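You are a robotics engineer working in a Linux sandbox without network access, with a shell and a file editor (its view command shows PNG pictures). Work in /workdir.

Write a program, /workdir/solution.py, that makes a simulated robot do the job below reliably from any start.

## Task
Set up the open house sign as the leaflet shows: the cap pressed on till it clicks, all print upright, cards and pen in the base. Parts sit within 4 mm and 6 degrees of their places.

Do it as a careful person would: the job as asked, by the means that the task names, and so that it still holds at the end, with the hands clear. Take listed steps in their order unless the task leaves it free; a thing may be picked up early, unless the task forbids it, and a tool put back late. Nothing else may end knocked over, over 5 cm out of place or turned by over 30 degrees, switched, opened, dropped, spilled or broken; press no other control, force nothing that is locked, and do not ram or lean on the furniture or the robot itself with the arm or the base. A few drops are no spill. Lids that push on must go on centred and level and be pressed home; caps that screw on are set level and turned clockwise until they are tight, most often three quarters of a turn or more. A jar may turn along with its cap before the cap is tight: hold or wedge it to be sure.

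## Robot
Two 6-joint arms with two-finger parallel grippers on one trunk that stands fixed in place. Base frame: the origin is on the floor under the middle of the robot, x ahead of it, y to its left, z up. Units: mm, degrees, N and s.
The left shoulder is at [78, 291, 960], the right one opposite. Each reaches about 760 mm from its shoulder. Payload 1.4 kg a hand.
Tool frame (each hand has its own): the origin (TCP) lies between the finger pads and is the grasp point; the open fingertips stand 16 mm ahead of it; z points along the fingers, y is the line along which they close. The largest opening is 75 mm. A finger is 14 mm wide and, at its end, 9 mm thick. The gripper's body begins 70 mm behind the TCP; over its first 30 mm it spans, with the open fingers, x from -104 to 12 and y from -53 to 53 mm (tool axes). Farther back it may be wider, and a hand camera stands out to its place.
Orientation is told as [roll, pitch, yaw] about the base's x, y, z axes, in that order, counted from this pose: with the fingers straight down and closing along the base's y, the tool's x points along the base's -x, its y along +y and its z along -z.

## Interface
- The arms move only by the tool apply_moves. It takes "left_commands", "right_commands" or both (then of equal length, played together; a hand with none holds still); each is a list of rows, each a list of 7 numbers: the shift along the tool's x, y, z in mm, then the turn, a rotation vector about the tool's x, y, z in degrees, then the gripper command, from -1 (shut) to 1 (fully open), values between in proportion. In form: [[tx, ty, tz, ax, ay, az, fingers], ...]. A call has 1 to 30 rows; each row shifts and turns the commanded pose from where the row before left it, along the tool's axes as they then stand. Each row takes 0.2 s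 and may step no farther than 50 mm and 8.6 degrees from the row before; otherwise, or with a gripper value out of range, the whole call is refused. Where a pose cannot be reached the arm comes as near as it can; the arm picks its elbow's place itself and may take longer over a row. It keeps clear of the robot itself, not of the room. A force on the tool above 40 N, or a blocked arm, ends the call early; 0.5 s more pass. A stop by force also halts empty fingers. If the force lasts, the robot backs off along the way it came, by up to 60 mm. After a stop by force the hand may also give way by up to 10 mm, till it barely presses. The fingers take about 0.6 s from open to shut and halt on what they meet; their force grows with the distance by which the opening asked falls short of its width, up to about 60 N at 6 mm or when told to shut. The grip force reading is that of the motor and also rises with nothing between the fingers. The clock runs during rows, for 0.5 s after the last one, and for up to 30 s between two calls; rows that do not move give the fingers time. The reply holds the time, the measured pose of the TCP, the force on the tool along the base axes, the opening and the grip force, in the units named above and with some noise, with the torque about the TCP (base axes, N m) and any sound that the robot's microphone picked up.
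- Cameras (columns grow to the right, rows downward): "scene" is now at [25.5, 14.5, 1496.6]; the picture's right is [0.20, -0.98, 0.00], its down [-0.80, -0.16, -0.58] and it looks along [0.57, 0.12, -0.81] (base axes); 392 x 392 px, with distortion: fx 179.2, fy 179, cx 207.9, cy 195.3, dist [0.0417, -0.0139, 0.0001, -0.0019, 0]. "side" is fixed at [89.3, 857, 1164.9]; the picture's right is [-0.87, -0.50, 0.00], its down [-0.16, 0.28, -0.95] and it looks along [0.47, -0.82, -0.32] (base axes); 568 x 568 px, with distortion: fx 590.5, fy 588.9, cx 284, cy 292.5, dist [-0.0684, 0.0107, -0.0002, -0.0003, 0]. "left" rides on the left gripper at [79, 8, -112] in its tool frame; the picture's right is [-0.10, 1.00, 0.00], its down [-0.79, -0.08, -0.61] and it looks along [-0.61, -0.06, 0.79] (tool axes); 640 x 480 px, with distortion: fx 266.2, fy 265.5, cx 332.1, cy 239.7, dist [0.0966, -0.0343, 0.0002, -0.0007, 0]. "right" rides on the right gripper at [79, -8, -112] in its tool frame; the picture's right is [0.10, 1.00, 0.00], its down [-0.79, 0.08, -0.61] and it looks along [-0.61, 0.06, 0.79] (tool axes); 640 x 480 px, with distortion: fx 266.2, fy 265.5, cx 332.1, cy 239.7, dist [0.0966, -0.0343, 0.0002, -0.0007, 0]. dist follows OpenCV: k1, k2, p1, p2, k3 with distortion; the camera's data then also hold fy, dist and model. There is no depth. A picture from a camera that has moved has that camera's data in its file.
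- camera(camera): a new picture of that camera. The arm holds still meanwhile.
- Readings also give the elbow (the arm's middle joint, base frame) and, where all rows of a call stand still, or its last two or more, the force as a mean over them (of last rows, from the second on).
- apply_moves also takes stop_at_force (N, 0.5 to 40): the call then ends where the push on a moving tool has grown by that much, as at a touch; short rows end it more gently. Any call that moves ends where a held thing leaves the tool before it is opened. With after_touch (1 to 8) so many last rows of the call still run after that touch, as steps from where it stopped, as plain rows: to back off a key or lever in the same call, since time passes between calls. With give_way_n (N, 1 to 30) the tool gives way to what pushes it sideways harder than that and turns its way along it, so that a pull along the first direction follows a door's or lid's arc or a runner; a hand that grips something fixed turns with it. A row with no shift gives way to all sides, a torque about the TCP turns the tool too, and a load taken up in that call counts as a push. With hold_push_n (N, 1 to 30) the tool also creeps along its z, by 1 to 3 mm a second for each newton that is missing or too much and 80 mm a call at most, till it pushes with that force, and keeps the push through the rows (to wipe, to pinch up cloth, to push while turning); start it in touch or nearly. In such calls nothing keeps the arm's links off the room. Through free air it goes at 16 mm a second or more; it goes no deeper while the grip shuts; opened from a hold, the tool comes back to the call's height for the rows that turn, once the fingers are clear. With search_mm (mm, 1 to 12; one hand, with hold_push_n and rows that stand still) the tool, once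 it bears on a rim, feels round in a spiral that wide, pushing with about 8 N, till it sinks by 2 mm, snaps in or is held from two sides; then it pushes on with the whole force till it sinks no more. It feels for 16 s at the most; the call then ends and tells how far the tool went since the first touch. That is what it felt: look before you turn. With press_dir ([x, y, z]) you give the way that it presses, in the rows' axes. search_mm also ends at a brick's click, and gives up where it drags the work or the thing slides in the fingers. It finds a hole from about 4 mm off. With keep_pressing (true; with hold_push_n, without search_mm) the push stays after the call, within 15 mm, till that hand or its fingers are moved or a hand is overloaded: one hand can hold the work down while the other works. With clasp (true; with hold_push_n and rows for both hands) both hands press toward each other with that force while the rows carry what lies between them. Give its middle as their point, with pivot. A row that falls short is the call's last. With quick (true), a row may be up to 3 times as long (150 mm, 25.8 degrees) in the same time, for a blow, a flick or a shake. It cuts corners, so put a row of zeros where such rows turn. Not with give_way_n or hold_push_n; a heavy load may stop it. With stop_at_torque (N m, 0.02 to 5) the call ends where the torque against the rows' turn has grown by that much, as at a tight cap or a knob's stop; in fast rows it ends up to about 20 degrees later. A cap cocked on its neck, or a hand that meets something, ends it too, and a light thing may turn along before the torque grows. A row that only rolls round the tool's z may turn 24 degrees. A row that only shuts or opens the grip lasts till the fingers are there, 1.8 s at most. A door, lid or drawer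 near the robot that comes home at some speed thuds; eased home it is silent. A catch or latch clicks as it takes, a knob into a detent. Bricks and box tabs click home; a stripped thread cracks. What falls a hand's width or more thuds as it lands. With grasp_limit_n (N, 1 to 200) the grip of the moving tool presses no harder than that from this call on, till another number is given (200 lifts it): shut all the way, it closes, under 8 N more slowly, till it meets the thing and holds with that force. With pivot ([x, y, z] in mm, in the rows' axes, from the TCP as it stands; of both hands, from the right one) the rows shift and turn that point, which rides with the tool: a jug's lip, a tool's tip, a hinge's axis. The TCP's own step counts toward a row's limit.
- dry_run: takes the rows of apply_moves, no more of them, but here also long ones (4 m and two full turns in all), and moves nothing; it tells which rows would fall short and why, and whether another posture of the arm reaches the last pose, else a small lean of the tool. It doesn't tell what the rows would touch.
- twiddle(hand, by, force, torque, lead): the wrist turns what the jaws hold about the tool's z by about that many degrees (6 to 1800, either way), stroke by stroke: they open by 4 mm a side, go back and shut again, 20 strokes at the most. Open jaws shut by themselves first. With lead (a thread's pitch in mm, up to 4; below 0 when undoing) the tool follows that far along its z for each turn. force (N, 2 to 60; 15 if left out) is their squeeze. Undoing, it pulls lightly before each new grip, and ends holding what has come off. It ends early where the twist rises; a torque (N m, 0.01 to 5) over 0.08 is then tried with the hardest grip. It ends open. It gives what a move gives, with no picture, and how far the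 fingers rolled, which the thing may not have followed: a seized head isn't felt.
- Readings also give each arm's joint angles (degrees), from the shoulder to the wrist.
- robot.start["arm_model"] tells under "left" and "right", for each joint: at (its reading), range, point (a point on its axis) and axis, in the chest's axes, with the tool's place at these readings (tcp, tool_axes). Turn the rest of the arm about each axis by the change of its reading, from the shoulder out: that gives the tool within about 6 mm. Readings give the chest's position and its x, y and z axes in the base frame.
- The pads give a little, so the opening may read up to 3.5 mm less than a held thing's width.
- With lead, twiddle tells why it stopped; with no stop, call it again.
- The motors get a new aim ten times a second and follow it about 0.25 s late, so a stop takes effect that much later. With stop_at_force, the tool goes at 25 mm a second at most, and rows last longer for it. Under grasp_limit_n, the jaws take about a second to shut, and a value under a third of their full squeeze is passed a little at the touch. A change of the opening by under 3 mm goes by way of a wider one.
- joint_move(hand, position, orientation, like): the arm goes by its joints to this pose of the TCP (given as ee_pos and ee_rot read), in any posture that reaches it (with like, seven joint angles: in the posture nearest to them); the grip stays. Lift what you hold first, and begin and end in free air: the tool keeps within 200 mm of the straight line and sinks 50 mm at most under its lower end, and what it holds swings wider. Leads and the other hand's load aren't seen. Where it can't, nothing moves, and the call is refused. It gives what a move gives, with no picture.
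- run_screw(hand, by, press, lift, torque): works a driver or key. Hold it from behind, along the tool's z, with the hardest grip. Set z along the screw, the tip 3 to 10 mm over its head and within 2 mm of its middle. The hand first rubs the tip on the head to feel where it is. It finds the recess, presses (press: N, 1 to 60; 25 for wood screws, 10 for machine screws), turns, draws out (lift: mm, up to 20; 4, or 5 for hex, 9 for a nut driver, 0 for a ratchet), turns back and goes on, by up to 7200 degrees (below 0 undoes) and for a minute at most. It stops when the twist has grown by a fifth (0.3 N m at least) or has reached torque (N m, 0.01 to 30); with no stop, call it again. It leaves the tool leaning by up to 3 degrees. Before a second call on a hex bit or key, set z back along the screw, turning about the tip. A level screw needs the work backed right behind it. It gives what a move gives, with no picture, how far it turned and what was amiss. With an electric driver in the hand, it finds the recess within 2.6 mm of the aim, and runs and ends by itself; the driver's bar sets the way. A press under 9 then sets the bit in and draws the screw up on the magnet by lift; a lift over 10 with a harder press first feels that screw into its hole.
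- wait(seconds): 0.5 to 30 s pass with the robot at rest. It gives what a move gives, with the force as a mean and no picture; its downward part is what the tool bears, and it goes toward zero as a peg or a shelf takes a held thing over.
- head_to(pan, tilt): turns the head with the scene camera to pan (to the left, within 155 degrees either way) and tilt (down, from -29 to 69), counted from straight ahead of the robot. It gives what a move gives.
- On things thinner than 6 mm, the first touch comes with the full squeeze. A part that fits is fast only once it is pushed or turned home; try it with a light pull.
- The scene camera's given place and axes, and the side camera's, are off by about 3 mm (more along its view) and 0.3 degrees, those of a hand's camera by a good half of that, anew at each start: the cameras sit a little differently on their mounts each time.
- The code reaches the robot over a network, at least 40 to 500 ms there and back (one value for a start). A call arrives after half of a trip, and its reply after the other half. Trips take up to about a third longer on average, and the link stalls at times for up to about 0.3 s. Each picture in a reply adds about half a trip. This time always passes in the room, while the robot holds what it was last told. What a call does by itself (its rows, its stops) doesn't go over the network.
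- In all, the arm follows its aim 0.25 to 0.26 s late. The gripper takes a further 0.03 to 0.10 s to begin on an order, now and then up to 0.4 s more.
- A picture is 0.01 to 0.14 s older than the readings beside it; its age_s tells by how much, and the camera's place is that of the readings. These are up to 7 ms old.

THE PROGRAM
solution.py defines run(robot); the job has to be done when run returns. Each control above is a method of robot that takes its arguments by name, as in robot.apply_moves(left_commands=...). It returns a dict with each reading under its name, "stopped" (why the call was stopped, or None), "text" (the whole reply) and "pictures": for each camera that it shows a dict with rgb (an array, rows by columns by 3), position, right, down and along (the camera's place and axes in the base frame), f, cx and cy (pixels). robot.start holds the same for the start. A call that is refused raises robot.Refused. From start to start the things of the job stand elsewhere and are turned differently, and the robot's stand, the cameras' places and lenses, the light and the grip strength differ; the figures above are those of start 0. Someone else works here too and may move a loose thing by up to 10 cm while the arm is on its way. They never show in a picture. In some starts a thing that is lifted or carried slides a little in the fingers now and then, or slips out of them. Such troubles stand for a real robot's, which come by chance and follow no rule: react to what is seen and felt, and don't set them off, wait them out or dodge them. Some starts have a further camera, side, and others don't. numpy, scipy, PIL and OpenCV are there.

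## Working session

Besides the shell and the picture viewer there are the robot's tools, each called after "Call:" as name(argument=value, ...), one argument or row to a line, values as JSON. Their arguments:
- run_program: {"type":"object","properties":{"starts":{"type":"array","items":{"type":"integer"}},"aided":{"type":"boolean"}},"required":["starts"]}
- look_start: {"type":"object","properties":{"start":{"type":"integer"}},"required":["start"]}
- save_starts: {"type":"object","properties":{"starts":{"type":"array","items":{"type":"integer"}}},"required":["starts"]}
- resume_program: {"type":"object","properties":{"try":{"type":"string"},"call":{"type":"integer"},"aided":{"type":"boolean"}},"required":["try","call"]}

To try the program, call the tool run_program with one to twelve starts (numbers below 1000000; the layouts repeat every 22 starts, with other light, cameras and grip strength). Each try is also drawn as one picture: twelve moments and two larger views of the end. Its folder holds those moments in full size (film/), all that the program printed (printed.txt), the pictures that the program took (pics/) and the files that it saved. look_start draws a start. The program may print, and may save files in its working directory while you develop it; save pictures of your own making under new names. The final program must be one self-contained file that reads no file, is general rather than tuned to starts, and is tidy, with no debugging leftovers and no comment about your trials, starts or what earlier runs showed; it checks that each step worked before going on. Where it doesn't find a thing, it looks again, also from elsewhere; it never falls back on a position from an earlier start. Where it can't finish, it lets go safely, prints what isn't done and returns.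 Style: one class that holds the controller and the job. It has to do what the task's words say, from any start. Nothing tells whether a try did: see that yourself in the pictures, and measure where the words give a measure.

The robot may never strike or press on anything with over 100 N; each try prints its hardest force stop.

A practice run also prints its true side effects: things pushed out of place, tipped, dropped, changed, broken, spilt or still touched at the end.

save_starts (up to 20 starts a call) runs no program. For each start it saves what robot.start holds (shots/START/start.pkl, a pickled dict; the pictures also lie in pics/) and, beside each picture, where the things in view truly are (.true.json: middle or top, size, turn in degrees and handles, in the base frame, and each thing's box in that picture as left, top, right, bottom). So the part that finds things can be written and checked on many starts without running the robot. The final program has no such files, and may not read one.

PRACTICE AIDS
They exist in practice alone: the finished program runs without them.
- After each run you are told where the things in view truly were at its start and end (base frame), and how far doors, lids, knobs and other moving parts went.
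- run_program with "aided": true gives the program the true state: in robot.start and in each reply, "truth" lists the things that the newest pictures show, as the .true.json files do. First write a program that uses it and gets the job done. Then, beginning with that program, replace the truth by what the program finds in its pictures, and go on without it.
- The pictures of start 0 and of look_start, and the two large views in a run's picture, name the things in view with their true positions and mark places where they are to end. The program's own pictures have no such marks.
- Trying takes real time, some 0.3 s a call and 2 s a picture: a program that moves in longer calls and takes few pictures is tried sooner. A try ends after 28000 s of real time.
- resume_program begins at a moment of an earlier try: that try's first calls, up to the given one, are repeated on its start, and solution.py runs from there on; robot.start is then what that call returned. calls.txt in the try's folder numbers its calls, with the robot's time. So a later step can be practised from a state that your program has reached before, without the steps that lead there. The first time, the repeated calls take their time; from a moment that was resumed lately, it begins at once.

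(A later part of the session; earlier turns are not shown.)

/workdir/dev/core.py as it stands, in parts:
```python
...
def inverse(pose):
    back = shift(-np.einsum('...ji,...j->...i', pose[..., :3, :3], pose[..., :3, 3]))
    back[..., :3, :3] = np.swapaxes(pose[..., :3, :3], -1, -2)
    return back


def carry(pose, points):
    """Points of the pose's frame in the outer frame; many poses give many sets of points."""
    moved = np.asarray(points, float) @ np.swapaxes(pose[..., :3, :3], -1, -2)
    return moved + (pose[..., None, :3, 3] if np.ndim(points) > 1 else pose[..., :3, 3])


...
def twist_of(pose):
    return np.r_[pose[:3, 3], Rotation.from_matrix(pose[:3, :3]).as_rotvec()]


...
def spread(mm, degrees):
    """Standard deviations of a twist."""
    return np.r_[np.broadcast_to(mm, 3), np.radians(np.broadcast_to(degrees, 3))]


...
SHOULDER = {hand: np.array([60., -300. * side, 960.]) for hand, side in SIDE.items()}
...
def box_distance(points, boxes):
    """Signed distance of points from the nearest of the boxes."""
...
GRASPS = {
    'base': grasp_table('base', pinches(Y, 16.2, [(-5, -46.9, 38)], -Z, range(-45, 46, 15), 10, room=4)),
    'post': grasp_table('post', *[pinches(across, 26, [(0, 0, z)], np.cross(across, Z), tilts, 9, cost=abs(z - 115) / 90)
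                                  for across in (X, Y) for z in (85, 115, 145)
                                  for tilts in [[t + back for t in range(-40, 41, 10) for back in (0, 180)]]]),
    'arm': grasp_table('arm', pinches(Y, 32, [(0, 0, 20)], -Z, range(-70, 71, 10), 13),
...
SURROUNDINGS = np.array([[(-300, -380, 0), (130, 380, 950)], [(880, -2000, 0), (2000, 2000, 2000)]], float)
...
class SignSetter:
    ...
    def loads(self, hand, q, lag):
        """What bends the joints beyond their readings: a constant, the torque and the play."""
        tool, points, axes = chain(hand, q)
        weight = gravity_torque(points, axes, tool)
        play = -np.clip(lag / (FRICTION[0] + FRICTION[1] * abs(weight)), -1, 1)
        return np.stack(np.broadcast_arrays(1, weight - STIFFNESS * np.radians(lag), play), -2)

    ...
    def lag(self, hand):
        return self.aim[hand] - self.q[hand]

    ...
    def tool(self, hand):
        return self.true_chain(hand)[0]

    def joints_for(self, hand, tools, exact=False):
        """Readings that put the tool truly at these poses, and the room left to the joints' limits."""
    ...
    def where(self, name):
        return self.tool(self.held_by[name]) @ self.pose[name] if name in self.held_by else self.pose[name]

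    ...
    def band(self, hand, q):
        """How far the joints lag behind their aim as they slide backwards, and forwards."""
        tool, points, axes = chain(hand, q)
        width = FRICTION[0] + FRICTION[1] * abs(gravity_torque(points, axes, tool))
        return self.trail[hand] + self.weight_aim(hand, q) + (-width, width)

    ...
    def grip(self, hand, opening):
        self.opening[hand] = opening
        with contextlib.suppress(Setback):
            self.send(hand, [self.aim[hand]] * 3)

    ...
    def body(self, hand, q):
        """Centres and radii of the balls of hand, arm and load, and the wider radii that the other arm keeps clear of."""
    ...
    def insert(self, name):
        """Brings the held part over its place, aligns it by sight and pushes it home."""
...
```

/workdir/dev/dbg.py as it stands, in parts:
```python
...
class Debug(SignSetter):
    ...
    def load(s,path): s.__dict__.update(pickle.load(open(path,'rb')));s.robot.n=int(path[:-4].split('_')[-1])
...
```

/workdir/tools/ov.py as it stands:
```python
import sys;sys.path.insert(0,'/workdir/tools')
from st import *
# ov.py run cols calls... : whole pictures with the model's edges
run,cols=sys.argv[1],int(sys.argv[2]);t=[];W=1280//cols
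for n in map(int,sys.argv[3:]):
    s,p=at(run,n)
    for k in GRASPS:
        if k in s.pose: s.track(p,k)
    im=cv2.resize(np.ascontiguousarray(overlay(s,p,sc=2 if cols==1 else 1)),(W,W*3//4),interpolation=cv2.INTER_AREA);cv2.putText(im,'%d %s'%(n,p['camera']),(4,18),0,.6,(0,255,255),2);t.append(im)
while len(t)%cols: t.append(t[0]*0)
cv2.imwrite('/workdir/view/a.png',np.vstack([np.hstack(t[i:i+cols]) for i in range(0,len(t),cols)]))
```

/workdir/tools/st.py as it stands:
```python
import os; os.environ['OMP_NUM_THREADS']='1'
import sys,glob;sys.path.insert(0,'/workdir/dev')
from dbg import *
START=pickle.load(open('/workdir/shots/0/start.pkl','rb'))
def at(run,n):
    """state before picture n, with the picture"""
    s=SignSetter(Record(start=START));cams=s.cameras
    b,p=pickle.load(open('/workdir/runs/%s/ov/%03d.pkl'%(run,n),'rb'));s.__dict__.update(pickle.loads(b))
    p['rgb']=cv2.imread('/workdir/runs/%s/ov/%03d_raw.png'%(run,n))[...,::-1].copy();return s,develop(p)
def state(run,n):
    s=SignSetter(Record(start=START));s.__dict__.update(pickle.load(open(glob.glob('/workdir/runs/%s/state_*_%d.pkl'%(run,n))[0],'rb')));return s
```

View /workdir/view/a.png

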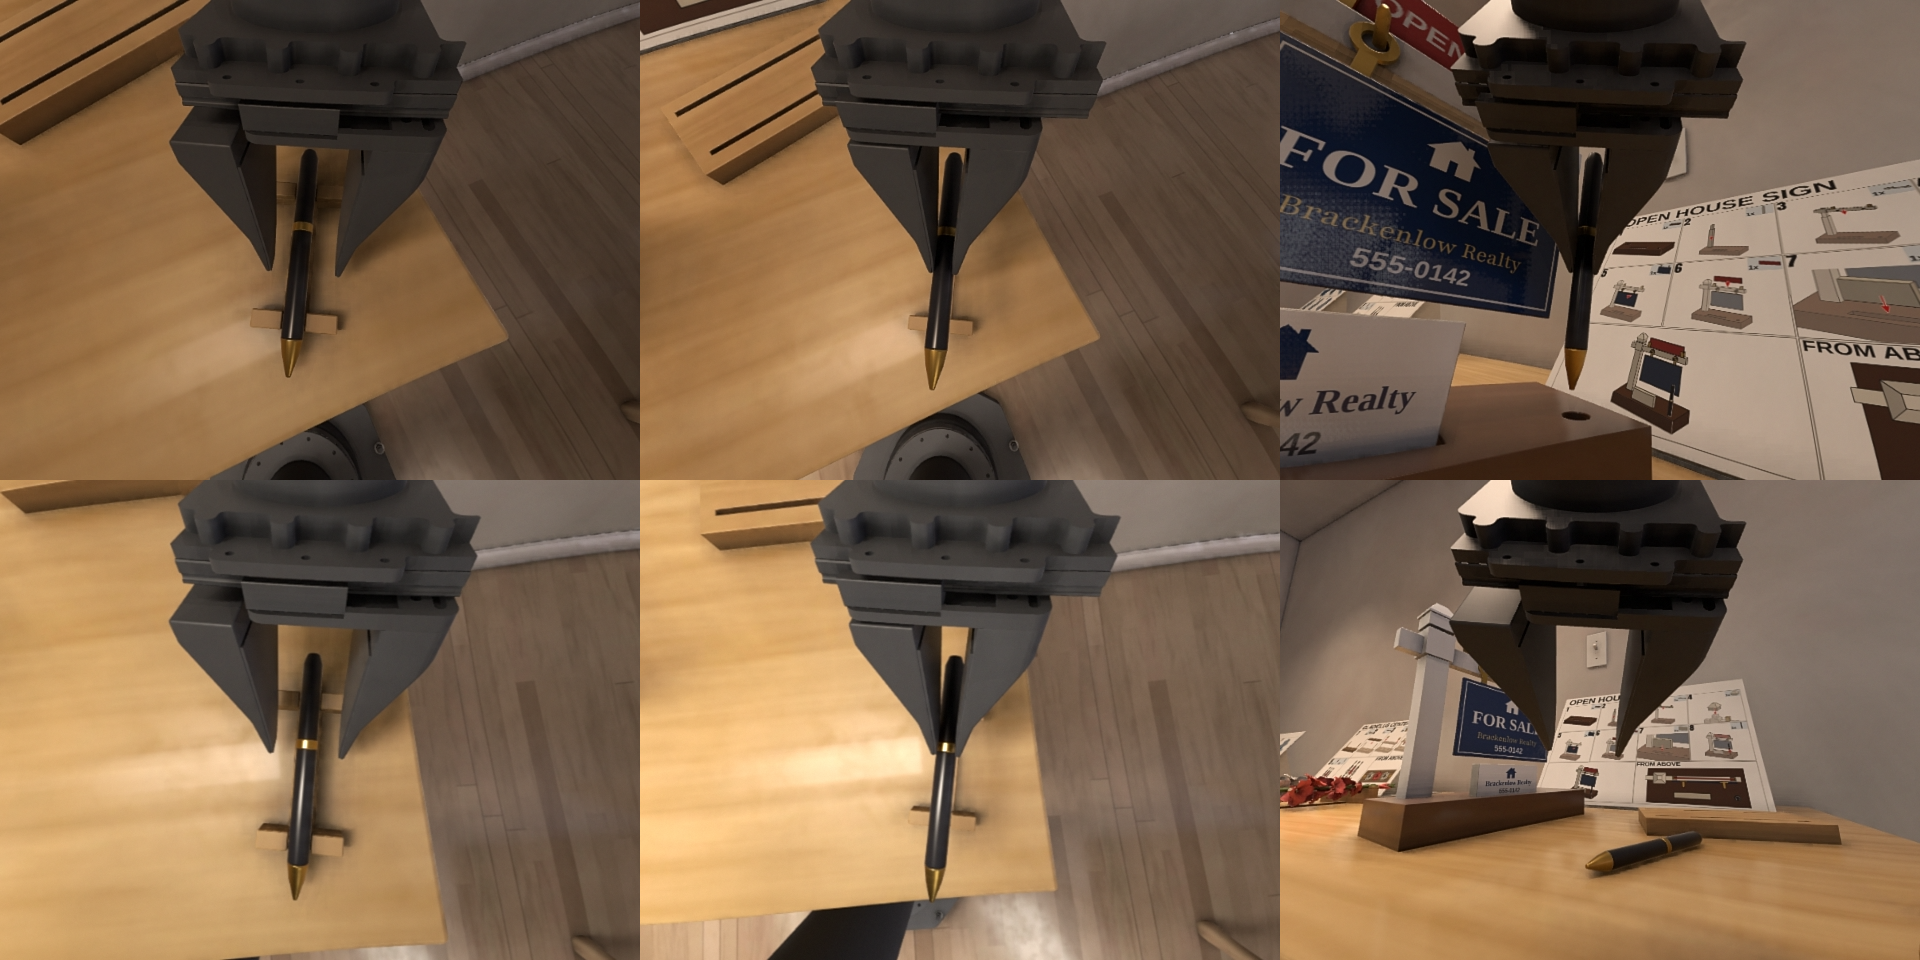

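```bash
cd /workdir; cat > tools/drift.py <<'E'
import sys;sys.path.insert(0,'/workdir/tools')
from st import *
run=sys.argv[1];h=sys.argv[2];lo,hi=map(int,sys.argv[3:5]);last=None
s=SignSetter(Record(start=START))
for f in sorted(glob.glob('runs/%s/ov/*[0-9].pkl'%run)):
    n=int(f.split('/')[-1][:-4])
    if not lo<=n<=hi: continue
    s.__dict__.update(pickle.loads(pickle.load(open(f,'rb'))[0]))
    if last is not None and abs(s.aim[h]-last).max()<1e-9: continue
    last=s.aim[h].copy();b=s.band(h,s.q[h])-s.trail[h];lag=s.lag(h);ex=lag-np.clip(lag,b[0],b[1])
    print(n,'q',s.q[h].round().astype(int),'lag',lag,'excess',ex,'*'*int(abs(ex).max()*2))
E
python3 tools/drift.py 029_start225 right 330 510; python3 tools/drift.py 029_start240 right 600 710
```

```text
330 q [31 38 72  8 72 25] lag [ 0.3  1.3 -0.6 -1.6 -0.5  0.5] excess [ 0.   0.   0.  -0.2  0.   0. ] 
335 q [-45   0  90  70  90   0] lag [-0.2 -1.5  1.2  0.8  0.6 -0.7] excess [ 0.  -0.5  0.2  0.   0.   0. ] 
357 q [ 1 44 65 83 38 74] lag [ 0.4  1.1 -0.5  0.1 -0.8  1.2] excess [0.  0.  0.  0.  0.  0.3] 
360 q [ 4 42 71 76 38 79] lag [ 0.5 -2.4  1.5 -1.9  1.2  1.2] excess [ 0.1 -0.8  0.6 -0.8  0.2  0.4] *
363 q [ 6 41 75 70 38 82] lag [ 0.5 -2.5  1.5 -2.1  1.1  1.2] excess [ 0.1 -0.8  0.6 -0.9  0.1  0.4] *
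374 q [ 17   8 126 -29  83  90] lag [ 0.6 -1.8  1.  -2.7  0.9  0.9] excess [ 0.2 -0.4  0.1 -0.5  0.   0. ] *
393 q [ 16  -4 132 -22  82  89] lag [-0.5  0.9  3.5 -4.4 -0.8 -0.5] excess [-0.1  0.   2.4 -3.   0.   0. ] *****
400 q [21 47 85 20 58 71] lag [ 0.5  3.6 -1.6 -1.2 -1.  -0.9] excess [ 0.1  1.8 -0.6  0.   0.  -0.1] ***
455 q [ 8 54 72 75 79 33] lag [-0.5  3.9 -0.1 -1.1  0.5 -1. ] excess [-0.1  2.2  0.   0.   0.  -0.2] ****
457 q [ 8 55 75 72 79 32] lag [ 0.5  4.2 -1.  -2.9 -1.1 -0.7] excess [ 0.1  2.5 -0.2 -1.6 -0.2  0. ] *****
459 q [ 9 56 78 68 78 34] lag [ 0.4  4.1 -0.7 -3.3 -1.1  0.4] excess [ 0.   2.4  0.  -2.1 -0.1  0. ] ****
474 q [10 50 75 76 79 34] lag [ 0.2 -0.8 -0.  -2.1  0.4  0.6] excess [ 0.   0.   0.  -1.1  0.   0. ] **
481 q [27 57 58 13 91  8] lag [ 0.3  3.3  1.  -4.2  0.7 -0.7] excess [ 0.   1.4  0.  -2.6  0.   0. ] *****
483 q [ 36  62  64 -15  93  -1] lag [ 0.2  4.1 -0.6 -3.6  0.5 -1.1] excess [ 0.   2.2  0.  -1.9  0.  -0.2] ****
489 q [ 36  64  65 -19  92   0] lag [-0.4  4.  -1.5 -3.2 -0.8  0.5] excess [-0.   2.1 -0.3 -1.5  0.   0. ] ****
491 q [ 36  64  65 -17  92   0] lag [-0.5  4.1 -2.6 -0.2 -0.8 -0.9] excess [-0.1  2.1 -1.5  0.   0.  -0. ] ****
508 q [ 36  64  65 -21  92   0] lag [-0.  -0.  -0.1 -0.3  0.1 -0.1] excess [0. 0. 0. 0. 0. 0.] 
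600 q [ 54  31  65  40 101  14] lag [ 0.1  1.6  0.5 -1.3 -1.3  0.5] excess [ 0.   0.1  0.   0.  -0.3  0. ] 
606 q [ 54  32  66  40 101  13] lag [ 0.   1.9 -0.3 -0.8 -1.2 -0.8] excess [ 0.   0.3  0.   0.  -0.2  0. ] 
610 q [ 55  26  69  43 102  14] lag [ 0.4 -1.7  0.7  1.5  1.   0.7] excess [ 0.  -0.2  0.   0.2  0.1  0. ] 
618 q [-46   0  90  70  90  -1] lag [ 0.1 -0.8  0.4  0.8 -0.8 -0.2] excess [0. 0. 0. 0. 0. 0.] 
635 q [ -8  -2 104  74  12 -71] lag [ 0.6 -0.7  0.3 -0.8 -1.1 -0.4] excess [ 0.2  0.   0.   0.  -0.1  0. ] 
638 q [ -3  -7 110  54  13 -54] lag [ 0.6 -0.8  0.8 -1.6  1.3  1.1] excess [ 0.2  0.   0.  -0.5  0.3  0.2] 
641 q [  1  -9 115  39  15 -41] lag [ 0.6 -0.4  0.6 -0.8  1.5  0.4] excess [0.2 0.  0.  0.  0.5 0. ] *
646 q [  1  -9 115  39  17 -40] lag [ 0.5 -0.4  0.5 -0.9  0.8  1. ] excess [0.1 0.  0.  0.  0.2 0.1] 
654 q [ 67  53  57  29 100  15] lag [-0.5  2.  -2.2  0.6  1.2 -1. ] excess [-0.1  0.3 -0.9  0.   0.1 -0.2] *
656 q [ 61  61  53  30 113  13] lag [-0.5  2.3 -2.6  0.5  1.3 -0.9] excess [-0.1  0.6 -1.3  0.   0.2 -0.1] **
661 q [ 61  59  62  19 114  12] lag [-0.5 -1.6 -0.4 -1.3  1.5 -0.7] excess [-0.1  0.   0.   0.   0.3  0. ] 
663 q [ 61  59  62  19 114  12] lag [-0.4  1.9 -2.5  0.8  1.2 -1.2] excess [ 0.   0.1 -1.3  0.   0.  -0.3] **
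669 q [ 61  59  61  19 114  12] lag [-0.3  1.8 -1.3  0.8  1.2  0.5] excess [ 0.   0.1 -0.1  0.   0.   0. ] 
675 q [ 61  60  64  15 115  11] lag [-0.3  2.8  0.6  2.7 -1.6  0.3] excess [ 0.   1.   0.   1.8 -0.8  0. ] ***
679 q [ 63  53  73  17 115  12] lag [ 0.3 -2.   0.6  1.1  1.2  0.6] excess [ 0.  -0.1  0.   0.   0.2  0. ] 
684 q [ 9 53 82 76 79 15] lag [-0.4  1.7  0.1  1.3 -1.1  0.8] excess [ 0.   0.1  0.   0.1 -0.2  0. ] 
686 q [ 9 54 85 73 79 15] lag [-0.3  1.7 -0.2 -0.6 -1.1  0.7] excess [ 0.   0.1  0.   0.  -0.2  0. ] 
688 q [ 9 55 87 70 79 16] lag [ 0.6  2.   1.  -2.5 -1.2  0.6] excess [ 0.2  0.5  0.3 -1.2 -0.2  0. ] **
703 q [ 9 49 87 77 78 15] lag [ 0.4 -1.4 -1.6  1.4 -0.9 -0.7] excess [ 0.   0.  -0.9  0.   0.   0. ] *
708 q [ 69  28  96  -6 120  24] lag [-0.5  1.9  0.7  0.6  1.3  0.5] excess [-0.1  0.4  0.   0.   0.3  0. ] 
```

```bash
cd /workdir; grep -a "^\[38[0-9]\]\|^\[39[0-3]\]\|^\[6[4-9]\]\|^\[7[0-2]\]" runs/029_start225/log.txt | sed 's/ ~.*//' | cut -c1-260; sed -n '66,72p;386,393p' runs/029_start225/calls.txt; grep -ah "short by" runs/0[12]*/log.txt | sed 's/.*\(row [0-9]* (\)/\1/' | sed 's/row [0-9]*//g' | sort | uniq -c | sort -rn | head -20; python3 tools/drift.py 029_start225 left 55 135
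```

```text
[65] look left base 0.67[ 4.5  5.9 -0.5]
[68] REPLY apply_moves None ["left hand out of reach, approached as far as the arm can: row 1 (row 1: the arm can't take that pose from this posture; short by 0.0 mm and 4.0 degrees)"] None
[70] grip left 24.2 -> 23.6 0.0
[72] look left base 0.93[ 5.   5.2 -0.1]
[72] DONE base
[72] SAVED done_base
[72] TAKE post left 25
[380] look left cards 0.98[5.9 3.7 1.1]
[381] look right cards 0.80[6.1 4.1 1. ]
[383] look left cards 0.98[6.7 3.3 0.9]
[384] look right cards 0.79[6.7 3.3 0.9]
[386] look left cards 0.99[6.4 3.4 1. ]
[387] settle left 1 miss [-0.6 -0.1 -0.2  0.  -0.1  0.3]
[388] grip left 0 -> 15.2 60.1
[389] REPLY apply_moves None ["right hand out of reach, approached as far as the arm can: row 1 (row 1: the arm can't take that pose from this posture; short by 0.0 mm and 3.0 degrees)"] None
[391] grip right 32.0 -> 32.4 0.0
[393] look left cards 0.94[3.9 1.3 0.5]
[393] in hand [ 1.1 -0.1  1.1  0.4  0.4 -0.3] width 15.1 lag [-0.2 -0.1  0.3  0.   1.  -0.1]
[393] SAVED took_cards
[393] INSERT cards
66 236.3 s apply_moves
67 238.2 s apply_moves
68 239.7 s apply_moves
69 240.5 s joint_move
70 241.3 s joint_move
71 244.2 s apply_moves
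72 244.4 s camera
386 1046.9 s camera
387 1049.5 s apply_moves
388 1050.9 s apply_moves
389 1052.4 s apply_moves
390 1054.9 s apply_moves
391 1055.1 s camera
392 1062.0 s apply_moves
393 1062.2 s camera
      3  (: the arm would meet the other arm; short by 5.0 mm and 1.0 degrees)'] None
      2  (: the arm would meet the other arm; short by 6.0 mm and 1.0 degrees)'] None
      2  (: the arm would meet the other arm; short by 14.0 mm and 4.0 degrees)'] None
      2  (: the arm can't take that pose from this posture; short by 0.0 mm and 4.0 degrees)"] None
      2  (: the arm can't take that pose from this posture; short by 0.0 mm and 3.0 degrees)"] None
      1  (: the arm would meet the robot's body; short by 8.0 mm and 3.0 degrees)"] None
      1  (: the arm would meet the robot's body; short by 6.0 mm and 1.0 degrees)"] None
      1  (: the arm would meet the robot's body; short by 22.0 mm and 4.0 degrees)"] None
      1  (: the arm would meet the other arm; short by 7.0 mm and 4.0 degrees)'] None
      1  (: the arm would meet the other arm; short by 5.0 mm and 2.0 degrees)'] None
      1  (: the arm would meet the other arm; short by 4.0 mm and 1.0 degrees)'] None
      1  (: the arm would meet the other arm; short by 4.0 mm and 0.0 degrees)'] None
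      1  (: the arm would meet the other arm; short by 3.0 mm and 4.0 degrees)'] None
      1  (: the arm would meet the other arm; short by 3.0 mm and 0.0 degrees)'] None
      1  (: the arm would meet the other arm; short by 25.0 mm and 3.0 degrees)'] None
      1  (: the arm would meet the other arm; short by 21.0 mm and 2.0 degrees)'] None
      1  (: the arm would meet the other arm; short by 21.0 mm and 1.0 degrees)'] None
      1  (: the arm would meet the other arm; short by 2.0 mm and 4.0 degrees)'] None
      1  (: the arm would meet the other arm; short by 19.0 mm and 3.0 degrees)'] None
      1  (: the arm would meet the other arm; short by 17.0 mm and 4.0 degrees)'] None
55 q [  12   62   54   71   74 -103] lag [ 0.4  1.6  0.5 -0.8 -1.2  0.8] excess [ 0.   0.   0.   0.  -0.2  0. ] 
61 q [  12   61   49   79   73 -103] lag [ 0.2 -5.  -2.8 -0.2 -1.   0.3] excess [ 0.  -1.  -0.8  0.   0.   0. ] **
65 q [20 54 60 54 90  6] lag [ 0.4 -0.7 -0.1 -2.2  3.   0.3] excess [ 0.   0.   0.1 -0.7  0.6  0. ] *
72 q [20 51 66 49 92  7] lag [ 0.4 -2.   0.8  1.2  1.   0.8] excess [ 0.  -0.2  0.   0.   0.   0. ] 
75 q [-5 39 96 28 87 -6] lag [-0.2 -2.   0.8 -1.2 -1.  -0.7] excess [ 0.  -0.4  0.  -0.   0.   0. ] 
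77 q [-5 42 95 25 87 -6] lag [-0.2  1.6 -1.7 -0.8 -1.3 -0.5] excess [ 0.   0.  -0.8  0.  -0.4  0. ] *
79 q [-5 46 93 24 86 -6] lag [ 0.2  1.5 -1.  -1.6 -1.2  0.8] excess [ 0.   0.  -0.1 -0.4 -0.2  0. ] 
83 q [-5 41 90 32 86 -5] lag [ 0.2 -2.3 -1.5  0.9 -1.1  0.5] excess [ 0.  -0.4 -0.4  0.1 -0.1  0. ] 
86 q [ 20  20 116 -42  44  17] lag [ 0.5 -1.9  0.8 -3.  -1.2  1.1] excess [ 0.1 -0.1  0.  -0.7 -0.1  0.2] *
99 q [ 16  15 123 -46  40  18] lag [-0.5 -1.5  1.  -1.6 -1.2  0.6] excess [-0.1 -0.2  0.  -0.2 -0.3  0. ] 
102 q [-45   0  90  70  90  -1] lag [-0.3 -1.2 -1.1  1.3  1.1 -0.3] excess [ 0.  -0.1 -0.1  0.   0.2  0. ] 
104 q [ -8  27  85  55  79 -10] lag [ 0.4  1.  -1.3 -1.3 -1.2 -0.7] excess [ 0.   0.  -0.3 -0.1 -0.2  0. ] 
135 q [ -12   29  111   48   70 -104] lag [-0.4  1.2  0.6 -0.8 -1.4 -0.7] excess [-0.   0.   0.   0.  -0.4  0. ] 
```

```bash
cd /workdir; sed -n 150,196p src/b_shapes.py; cat > /tmp/a.py <<'E'
import sys;sys.path.insert(0,'/workdir/tools')
from st import *
np.set_printoptions(precision=2)
G=GRASPS['pen'];print(G.grip[37],G.cost[37],G.opening[37])
for n in (684,686,688,703):
    s,p=at('029_start240',n);h='right';T=s.tool(h);goal=s.where('pen')@G.reach[37]
    print(n,'tool in goal',twist_of(inverse(goal)@T)/spread(1,1),'tip in rest',carry(inverse(s.pose['pen rest'])@T,16*Z),'q',s.q[h],'qgoal',s.joints_for(h,goal,True)[0],'trail',s.trail[h].ravel())
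E
python3 /tmp/a.py; python3 tools/ov.py 029_start240 2 686 688 >/dev/null
```

```text
def hand_solids(width):
    """What the gripper hides from a camera, in the tool's frame."""
    pieces = [block(-110, 16, -58, 58, -200, -66)]
    for s in (-1, 1):
        def section(x0, x1, thick, z):
            return quad(x0, x1, *sorted((s * (width / 2 - 1.2), s * (width / 2 + thick))), z)
        pieces += [prism(section(-110, 12, 34, -68), section(-38, 9, 18, -14)),
                   prism(section(-38, 9, 18, -15), section(-7, 8, 7, 18))]
    return np.array([p.solids[0] for p in pieces])


# Balls (x, z, radius) that fill one finger, and balls (x, y, z, radius) for the rest of the hand.
FINGER_BALLS = np.array([[-2, 12.5, 3.5], [2, 12.5, 3.5], [1, 5, 4.5], [-8, 5, 4.5], [0, -5, 6], [-14, -5, 6],
                         [-2, -17, 8], [-28, -18, 8], [-5, -32, 11], [-27, -33, 11], [-48, -34, 10],
                         [-8, -48, 14], [-40, -50, 14], [-70, -52, 14], [-93, -58, 13]])
HAND_BALLS = np.array([[x, y, -76, 20] for x in (-86, -46, -6) for y in (-35, 0, 35)]
                      + [[-44, 0, z, 36] for z in (-105, -135)] + [[85, 0, -122, 26], [48, 0, -120, 12], [15, 0, -120, 12]])


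def hand_balls(width):
    x, z, radius = FINGER_BALLS.T
    return np.vstack([np.c_[x, s * (width / 2 + radius), z, radius] for s in (-1, 1)] + [HAND_BALLS])


def arm_balls(hand, points, axes):
    """Centres and radii of balls along the upper arm, the forearm and the wrist, and for the motor beside the wrist."""
    shoulder, elbow, wrist, swing = np.moveaxis(points[..., 1:5, :], -2, 0)
    knee = elbow + .057 * (wrist - elbow) - .231 * np.cross(axes[..., 2, :], wrist - elbow)
    motor = swing - 66 * SIDE[hand] * axes[..., 4, :]
    balls = ([(.4 * shoulder + .6 * elbow, 50), (elbow, 55), (wrist, 52), (swing, 43), (motor, 43), (.7 * motor + .3 * wrist, 44)]
             + [(knee + (wrist - knee) * share, 46) for share in (0, .22, .44, .64, .83)])
    centres, radii = zip(*balls)
    return np.stack(centres, -2), np.array(radii, float)


def box_distance(points, boxes):
    """Signed distance of points from the nearest of the boxes."""
    nearest = np.inf
    for low, high in boxes:
        out = np.maximum(low - points, points - high)
        deepest = np.maximum(np.maximum(out[..., 0], out[..., 1]), out[..., 2])
        out = np.maximum(out, 0)
        nearest = np.minimum(nearest, np.sqrt(np.einsum('...k,...k->...', out, out)) + np.minimum(deepest, 0))
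    return nearest


[[  0.    -1.     0.     0.  ]
 [ -0.5    0.     0.87 -11.26]
 [ -0.87  -0.    -0.5   81.5 ]
 [  0.     0.     0.     1.  ]] 3.0 35.5
684 tool in goal [ -0.17   0.71 -40.32   0.38  -0.38  -0.41] tip in rest [-0.62 27.   48.25] q [ 8.56 53.31 81.69 76.31 79.42 14.97] qgoal [ 9.17 54.54 89.19 67.77 78.64 15.87] trail [ 0.01  0.11 -0.72  0.18 -0.17  0.1  -0.11  0.18 -0.59 -0.09  0.2  -0.16]
686 tool in goal [ -0.62  -0.96 -18.31  -0.1   -0.     0.2 ] tip in rest [ 1.01 16.2  31.24] q [ 8.53 54.43 84.93 72.88 78.74 15.23] qgoal [ 9.17 54.95 88.29 68.96 78.51 15.59] trail [ 0.01  0.11 -0.73  0.24 -0.17  0.1  -0.11  0.17 -0.63 -0.07  0.2  -0.16]
688 tool in goal [ 0.76 -2.   -6.84 -0.17  0.27  0.62] tip in rest [ 2.15  9.13 22.34] q [ 8.89 54.58 87.41 70.41 78.6  15.7 ] qgoal [ 9.45 54.9  88.35 68.86 78.55 15.61] trail [ 0.01  0.11 -0.7   0.14 -0.17  0.1  -0.11  0.17 -0.53 -0.11  0.2  -0.16]
703 tool in goal [ 2.    0.   -6.22 -0.    0.63 -0.  ] tip in rest [ 2.09  5.73 65.87] q [ 8.99 48.96 86.89 77.32 78.33 15.36] qgoal [ 9.12 48.88 88.28 75.37 78.45 15.57] trail [ 0.01  0.12 -0.7   0.14 -0.17  0.1  -0.11  0.18 -0.53 -0.1   0.2  -0.16]
```

View /workdir/view/a.png

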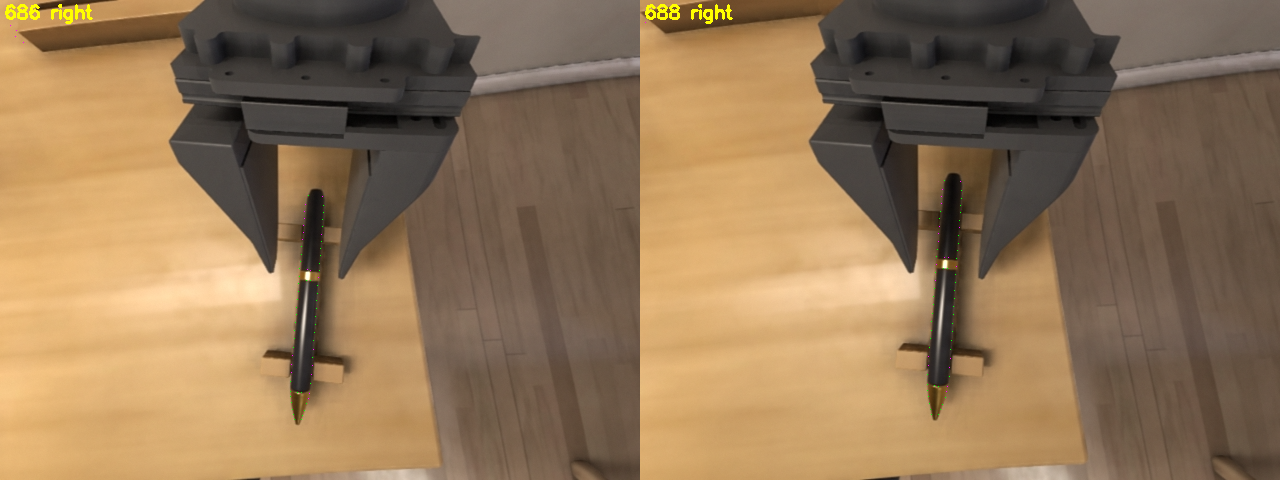

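```bash
cd /workdir; cat > /tmp/a.py <<'E'
import sys;sys.path.insert(0,'/workdir/tools')
from st import *
for run in sorted(glob.glob('runs/02[89]*')):
    for tag in ('done_cap','done_cards'):
        for f in glob.glob(run+'/state_%s_*'%tag):
            t=pickle.load(open(f,'rb'))['trail'];print(run[-8:],tag[5:].ljust(5),t['left'].ravel(),t['right'].ravel())
E
python3 /tmp/a.py; for r in runs/02[89]*; do grep -a "settle" $r/log.txt | awk '{printf "%s ", $4} END {print ""}'; done
```

```text
start144 cap   [ 0.1 -0.8  0.7 -0.7  0.   0.1 -0.  -0.6  0.5 -0.6 -0.   0.2] [-0.1 -0.2 -0.4  0.2 -0.1  0.  -0.3 -0.  -0.4  0.  -0.2  0.1]
start144 cards [ 0.1 -0.6  0.6 -0.7  0.1  0.1  0.1 -0.5  0.4 -0.4  0.1  0.3] [-0.1 -0.3 -0.7  0.4 -0.1 -0.2 -0.2  0.  -0.5  0.2 -0.2  0. ]
start150 cap   [-0.2 -0.1 -0.7 -0.2 -0.3 -0.1 -0.2  0.3 -0.3 -0.  -0.  -0.1] [-0.  -0.3 -0.2  0.2 -0.1 -0.1  0.  -0.1 -0.2 -0.   0.1  0. ]
start150 cards [-0.3 -0.2 -0.8 -0.  -0.4  0.1 -0.3  0.1 -0.4  0.3 -0.1  0.1] [ 0.1 -0.5  0.  -0.1 -0.2  0.1  0.2 -0.3 -0.  -0.4  0.2  0.2]
start223 cap   [ 0.2  0.  -0.4 -0.3  0.   0.2  0.3  0.1 -0.1  0.1  0.2  0.2] [-0.1 -0.4 -0.1 -0.  -0.2 -0.1  0.  -0.3 -0.2  0.   0.1  0.1]
start223 cards [ 0.2  0.2 -0.3 -0.6 -0.   0.1  0.3  0.3 -0.2 -0.1  0.2  0.2] [-0.1 -0.6 -0.1 -0.1 -0.3 -0.   0.  -0.4  0.1  0.1  0.1  0.1]
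start225 cap   [-0.  -0.  -0.7  0.2 -0.1  0.1  0.1 -0.  -0.3  0.1  0.2 -0. ] [ 0.1 -0.2 -0.3  0.1  0.1  0.  -0.  -0.1 -0.3 -0.1 -0.   0. ]
start225 cards [-0.1 -0.2 -0.4 -0.  -0.   0.2  0.1 -0.2  0.  -0.4  0.5  0. ] [ 0.1 -0.3 -0.2 -0.3  0.2  0.   0.   0.   0.1 -0.5 -0.   0.1]
start229 cap   [ 0.1 -0.4 -0.2 -0.3 -0.1 -0.   0.  -0.  -0.2  0.1  0.   0.1] [-0.  -0.3 -0.1 -0.3  0.  -0.  -0.1 -0.2  0.  -0.1 -0.1 -0. ]
start229 cards [ 0.1 -0.2 -0.3 -0.6 -0.1 -0.1 -0.  -0.1 -0.2 -0.1 -0.   0.2] [ 0.1 -0.5  0.2 -0.4  0.2 -0.   0.1 -0.4  0.2 -0.1  0.1  0. ]
start237 cap   [ 0.  -0.4 -0.3 -0.3 -0.2  0.  -0.1  0.  -0.2 -0.5  0.1 -0.1] [-0.1 -0.2 -0.3  0.2 -0.2 -0.1 -0.2 -0.2 -0.4  0.1 -0.  -0.1]
start237 cards [ 0.1 -0.2 -0.9  0.2 -0.1 -0.1 -0.1  0.4 -0.6 -0.2  0.3 -0.2] [-0.3 -0.5 -0.4  0.2 -0.4 -0.1 -0.4 -0.1 -0.3  0.3 -0.1 -0.1]
start240 cap   [ 0.1 -0.2 -0.7  0.1 -0.1  0.1  0.1  0.  -0.2  0.4  0.1  0. ] [ 0.  -0.3 -0.3 -0.  -0.2  0.1 -0.1 -0.3 -0.  -0.1  0.2  0. ]
start240 cards [ 0.1 -0.3 -0.6 -0.1 -0.2  0.   0.  -0.1 -0.3  0.3  0.   0. ] [ 0.   0.1 -0.7  0.1 -0.2  0.1 -0.1  0.2 -0.5 -0.2  0.2 -0.2]
2 3 1 1 2 3 1 3 3 1 1 6 2 2 4 1 1 
10 2 3 2 4 4 1 1 3 6 5 3 5 3 1 3 2 5 
1 1 2 1 1 3 1 1 2 4 2 6 1 2 12 12 12 6 12 2 2 
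3 1 1 3 3 1 1 1 4 4 1 12 12 12 12 the 5 1 3 12 1 1 
3 1 3 2 2 2 2 6 3 4 2 11 1 

2 3 11 4 7 3 1 1 1 7 6 3 1 1 2 3 1 2 
8 1 1 1 6 4 4 7 5 1 1 1 2 1 3 1 1 1 1 4 12 
```

```bash
cd /workdir; cat > /tmp/a.py <<'E'
import sys;sys.path.insert(0,'/workdir/tools')
from st import *
for run,n,h in (('029_start240',357,'left'),('029_start234',42,'right')):
    s=state(run,n);c,r,_=s.body(h,s.q[h]);print(s.q[h],s.tool(h)[:3,3],s.tool(h)[:3,2])
    d=box_distance(c,SURROUNDINGS[:1])-r
    for i in np.argsort(d)[:4]: print('  ',i,c[i],r[i],d[i])
    d=np.linalg.norm(c[:,:2],axis=1)-r
    for i in np.argsort(d)[:2]: print('  axis',i,c[i],r[i],d[i])
    d=np.linalg.norm(c-SHOULDER[h],axis=1)-r
    for i in np.argsort(d)[:4]: print('  shoulder',i,c[i],r[i],d[i])
E
python3 /tmp/a.py; grep -al "robot's body" runs/*/log.txt; cat tools/ed.py
```

```text
[ 33.   -6.5 160.   -5.2  75.7 -23.1] [253.2 150.  802.8] [ 0.3 -0.5 -0.8]
   41 [180.8 267.2 858.6] 26.0 24.750308261574446
   46 [ 191.7  215.7 1030.2] 52.0 49.20142080114006
   47 [223.4 195.7 966.4] 43.0 51.80997705582145
   36 [204.  162.5 869.6] 20.0 53.96170348834784
  axis 12 [218.7 121.5 866.3] 14.0 236.13016353750274
  axis 11 [205.3 143.4 847.2] 14.0 236.41972398403462
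  shoulder 44 [  64.6  297.9 1117.2] 50.0 107.33055000438716
  shoulder 46 [ 191.7  215.7 1030.2] 52.0 119.41143282654895
  shoulder 54 [ 175.9  225.7 1067.4] 46.0 128.6070944933522
  shoulder 41 [180.8 267.2 858.6] 26.0 135.05208961060268
[ 79.5  41.9  77.9  33.1  95.6 -99.5] [218.8 229.3 873.9] [ 0.2  0.4 -0.9]
   32 [120.7 172.7 913.5] 20.0 -29.275490108989644
   31 [120.8 204.5 928.2] 20.0 -29.208584787960234
   30 [120.9 236.2 942.9] 20.0 -27.106155507882477
   29 [117.  166.5 889.8] 13.0 -26.04008556323423
  axis 51 [ 110.3  -29.6 1179.2] 46.0 68.19593116361568
  axis 52 [ 118.8   16.  1151.8] 46.0 73.83296911933192
  shoulder 44 [  83.2 -175.3 1077. ] 50.0 122.51816157624816
  shoulder 45 [  96.2 -105.3 1155. ] 55.0 222.8775391956213
  shoulder 50 [ 101.8  -75.3 1206.6] 46.0 290.2555304653556
  shoulder 51 [ 110.3  -29.6 1179.2] 46.0 305.66607634765774
runs/025_start6/log.txt
runs/029_start234/log.txt
runs/029_start240/log.txt
def sub(f,a,b,n=1):
    f=f if '/' in f else [x for x in __import__('glob').glob('src/%s_*.py'%f)][0]
    s=open(f).read(); assert s.count(a)>=1,(f,a); open(f,'w').write(s.replace(a,b,n))
```

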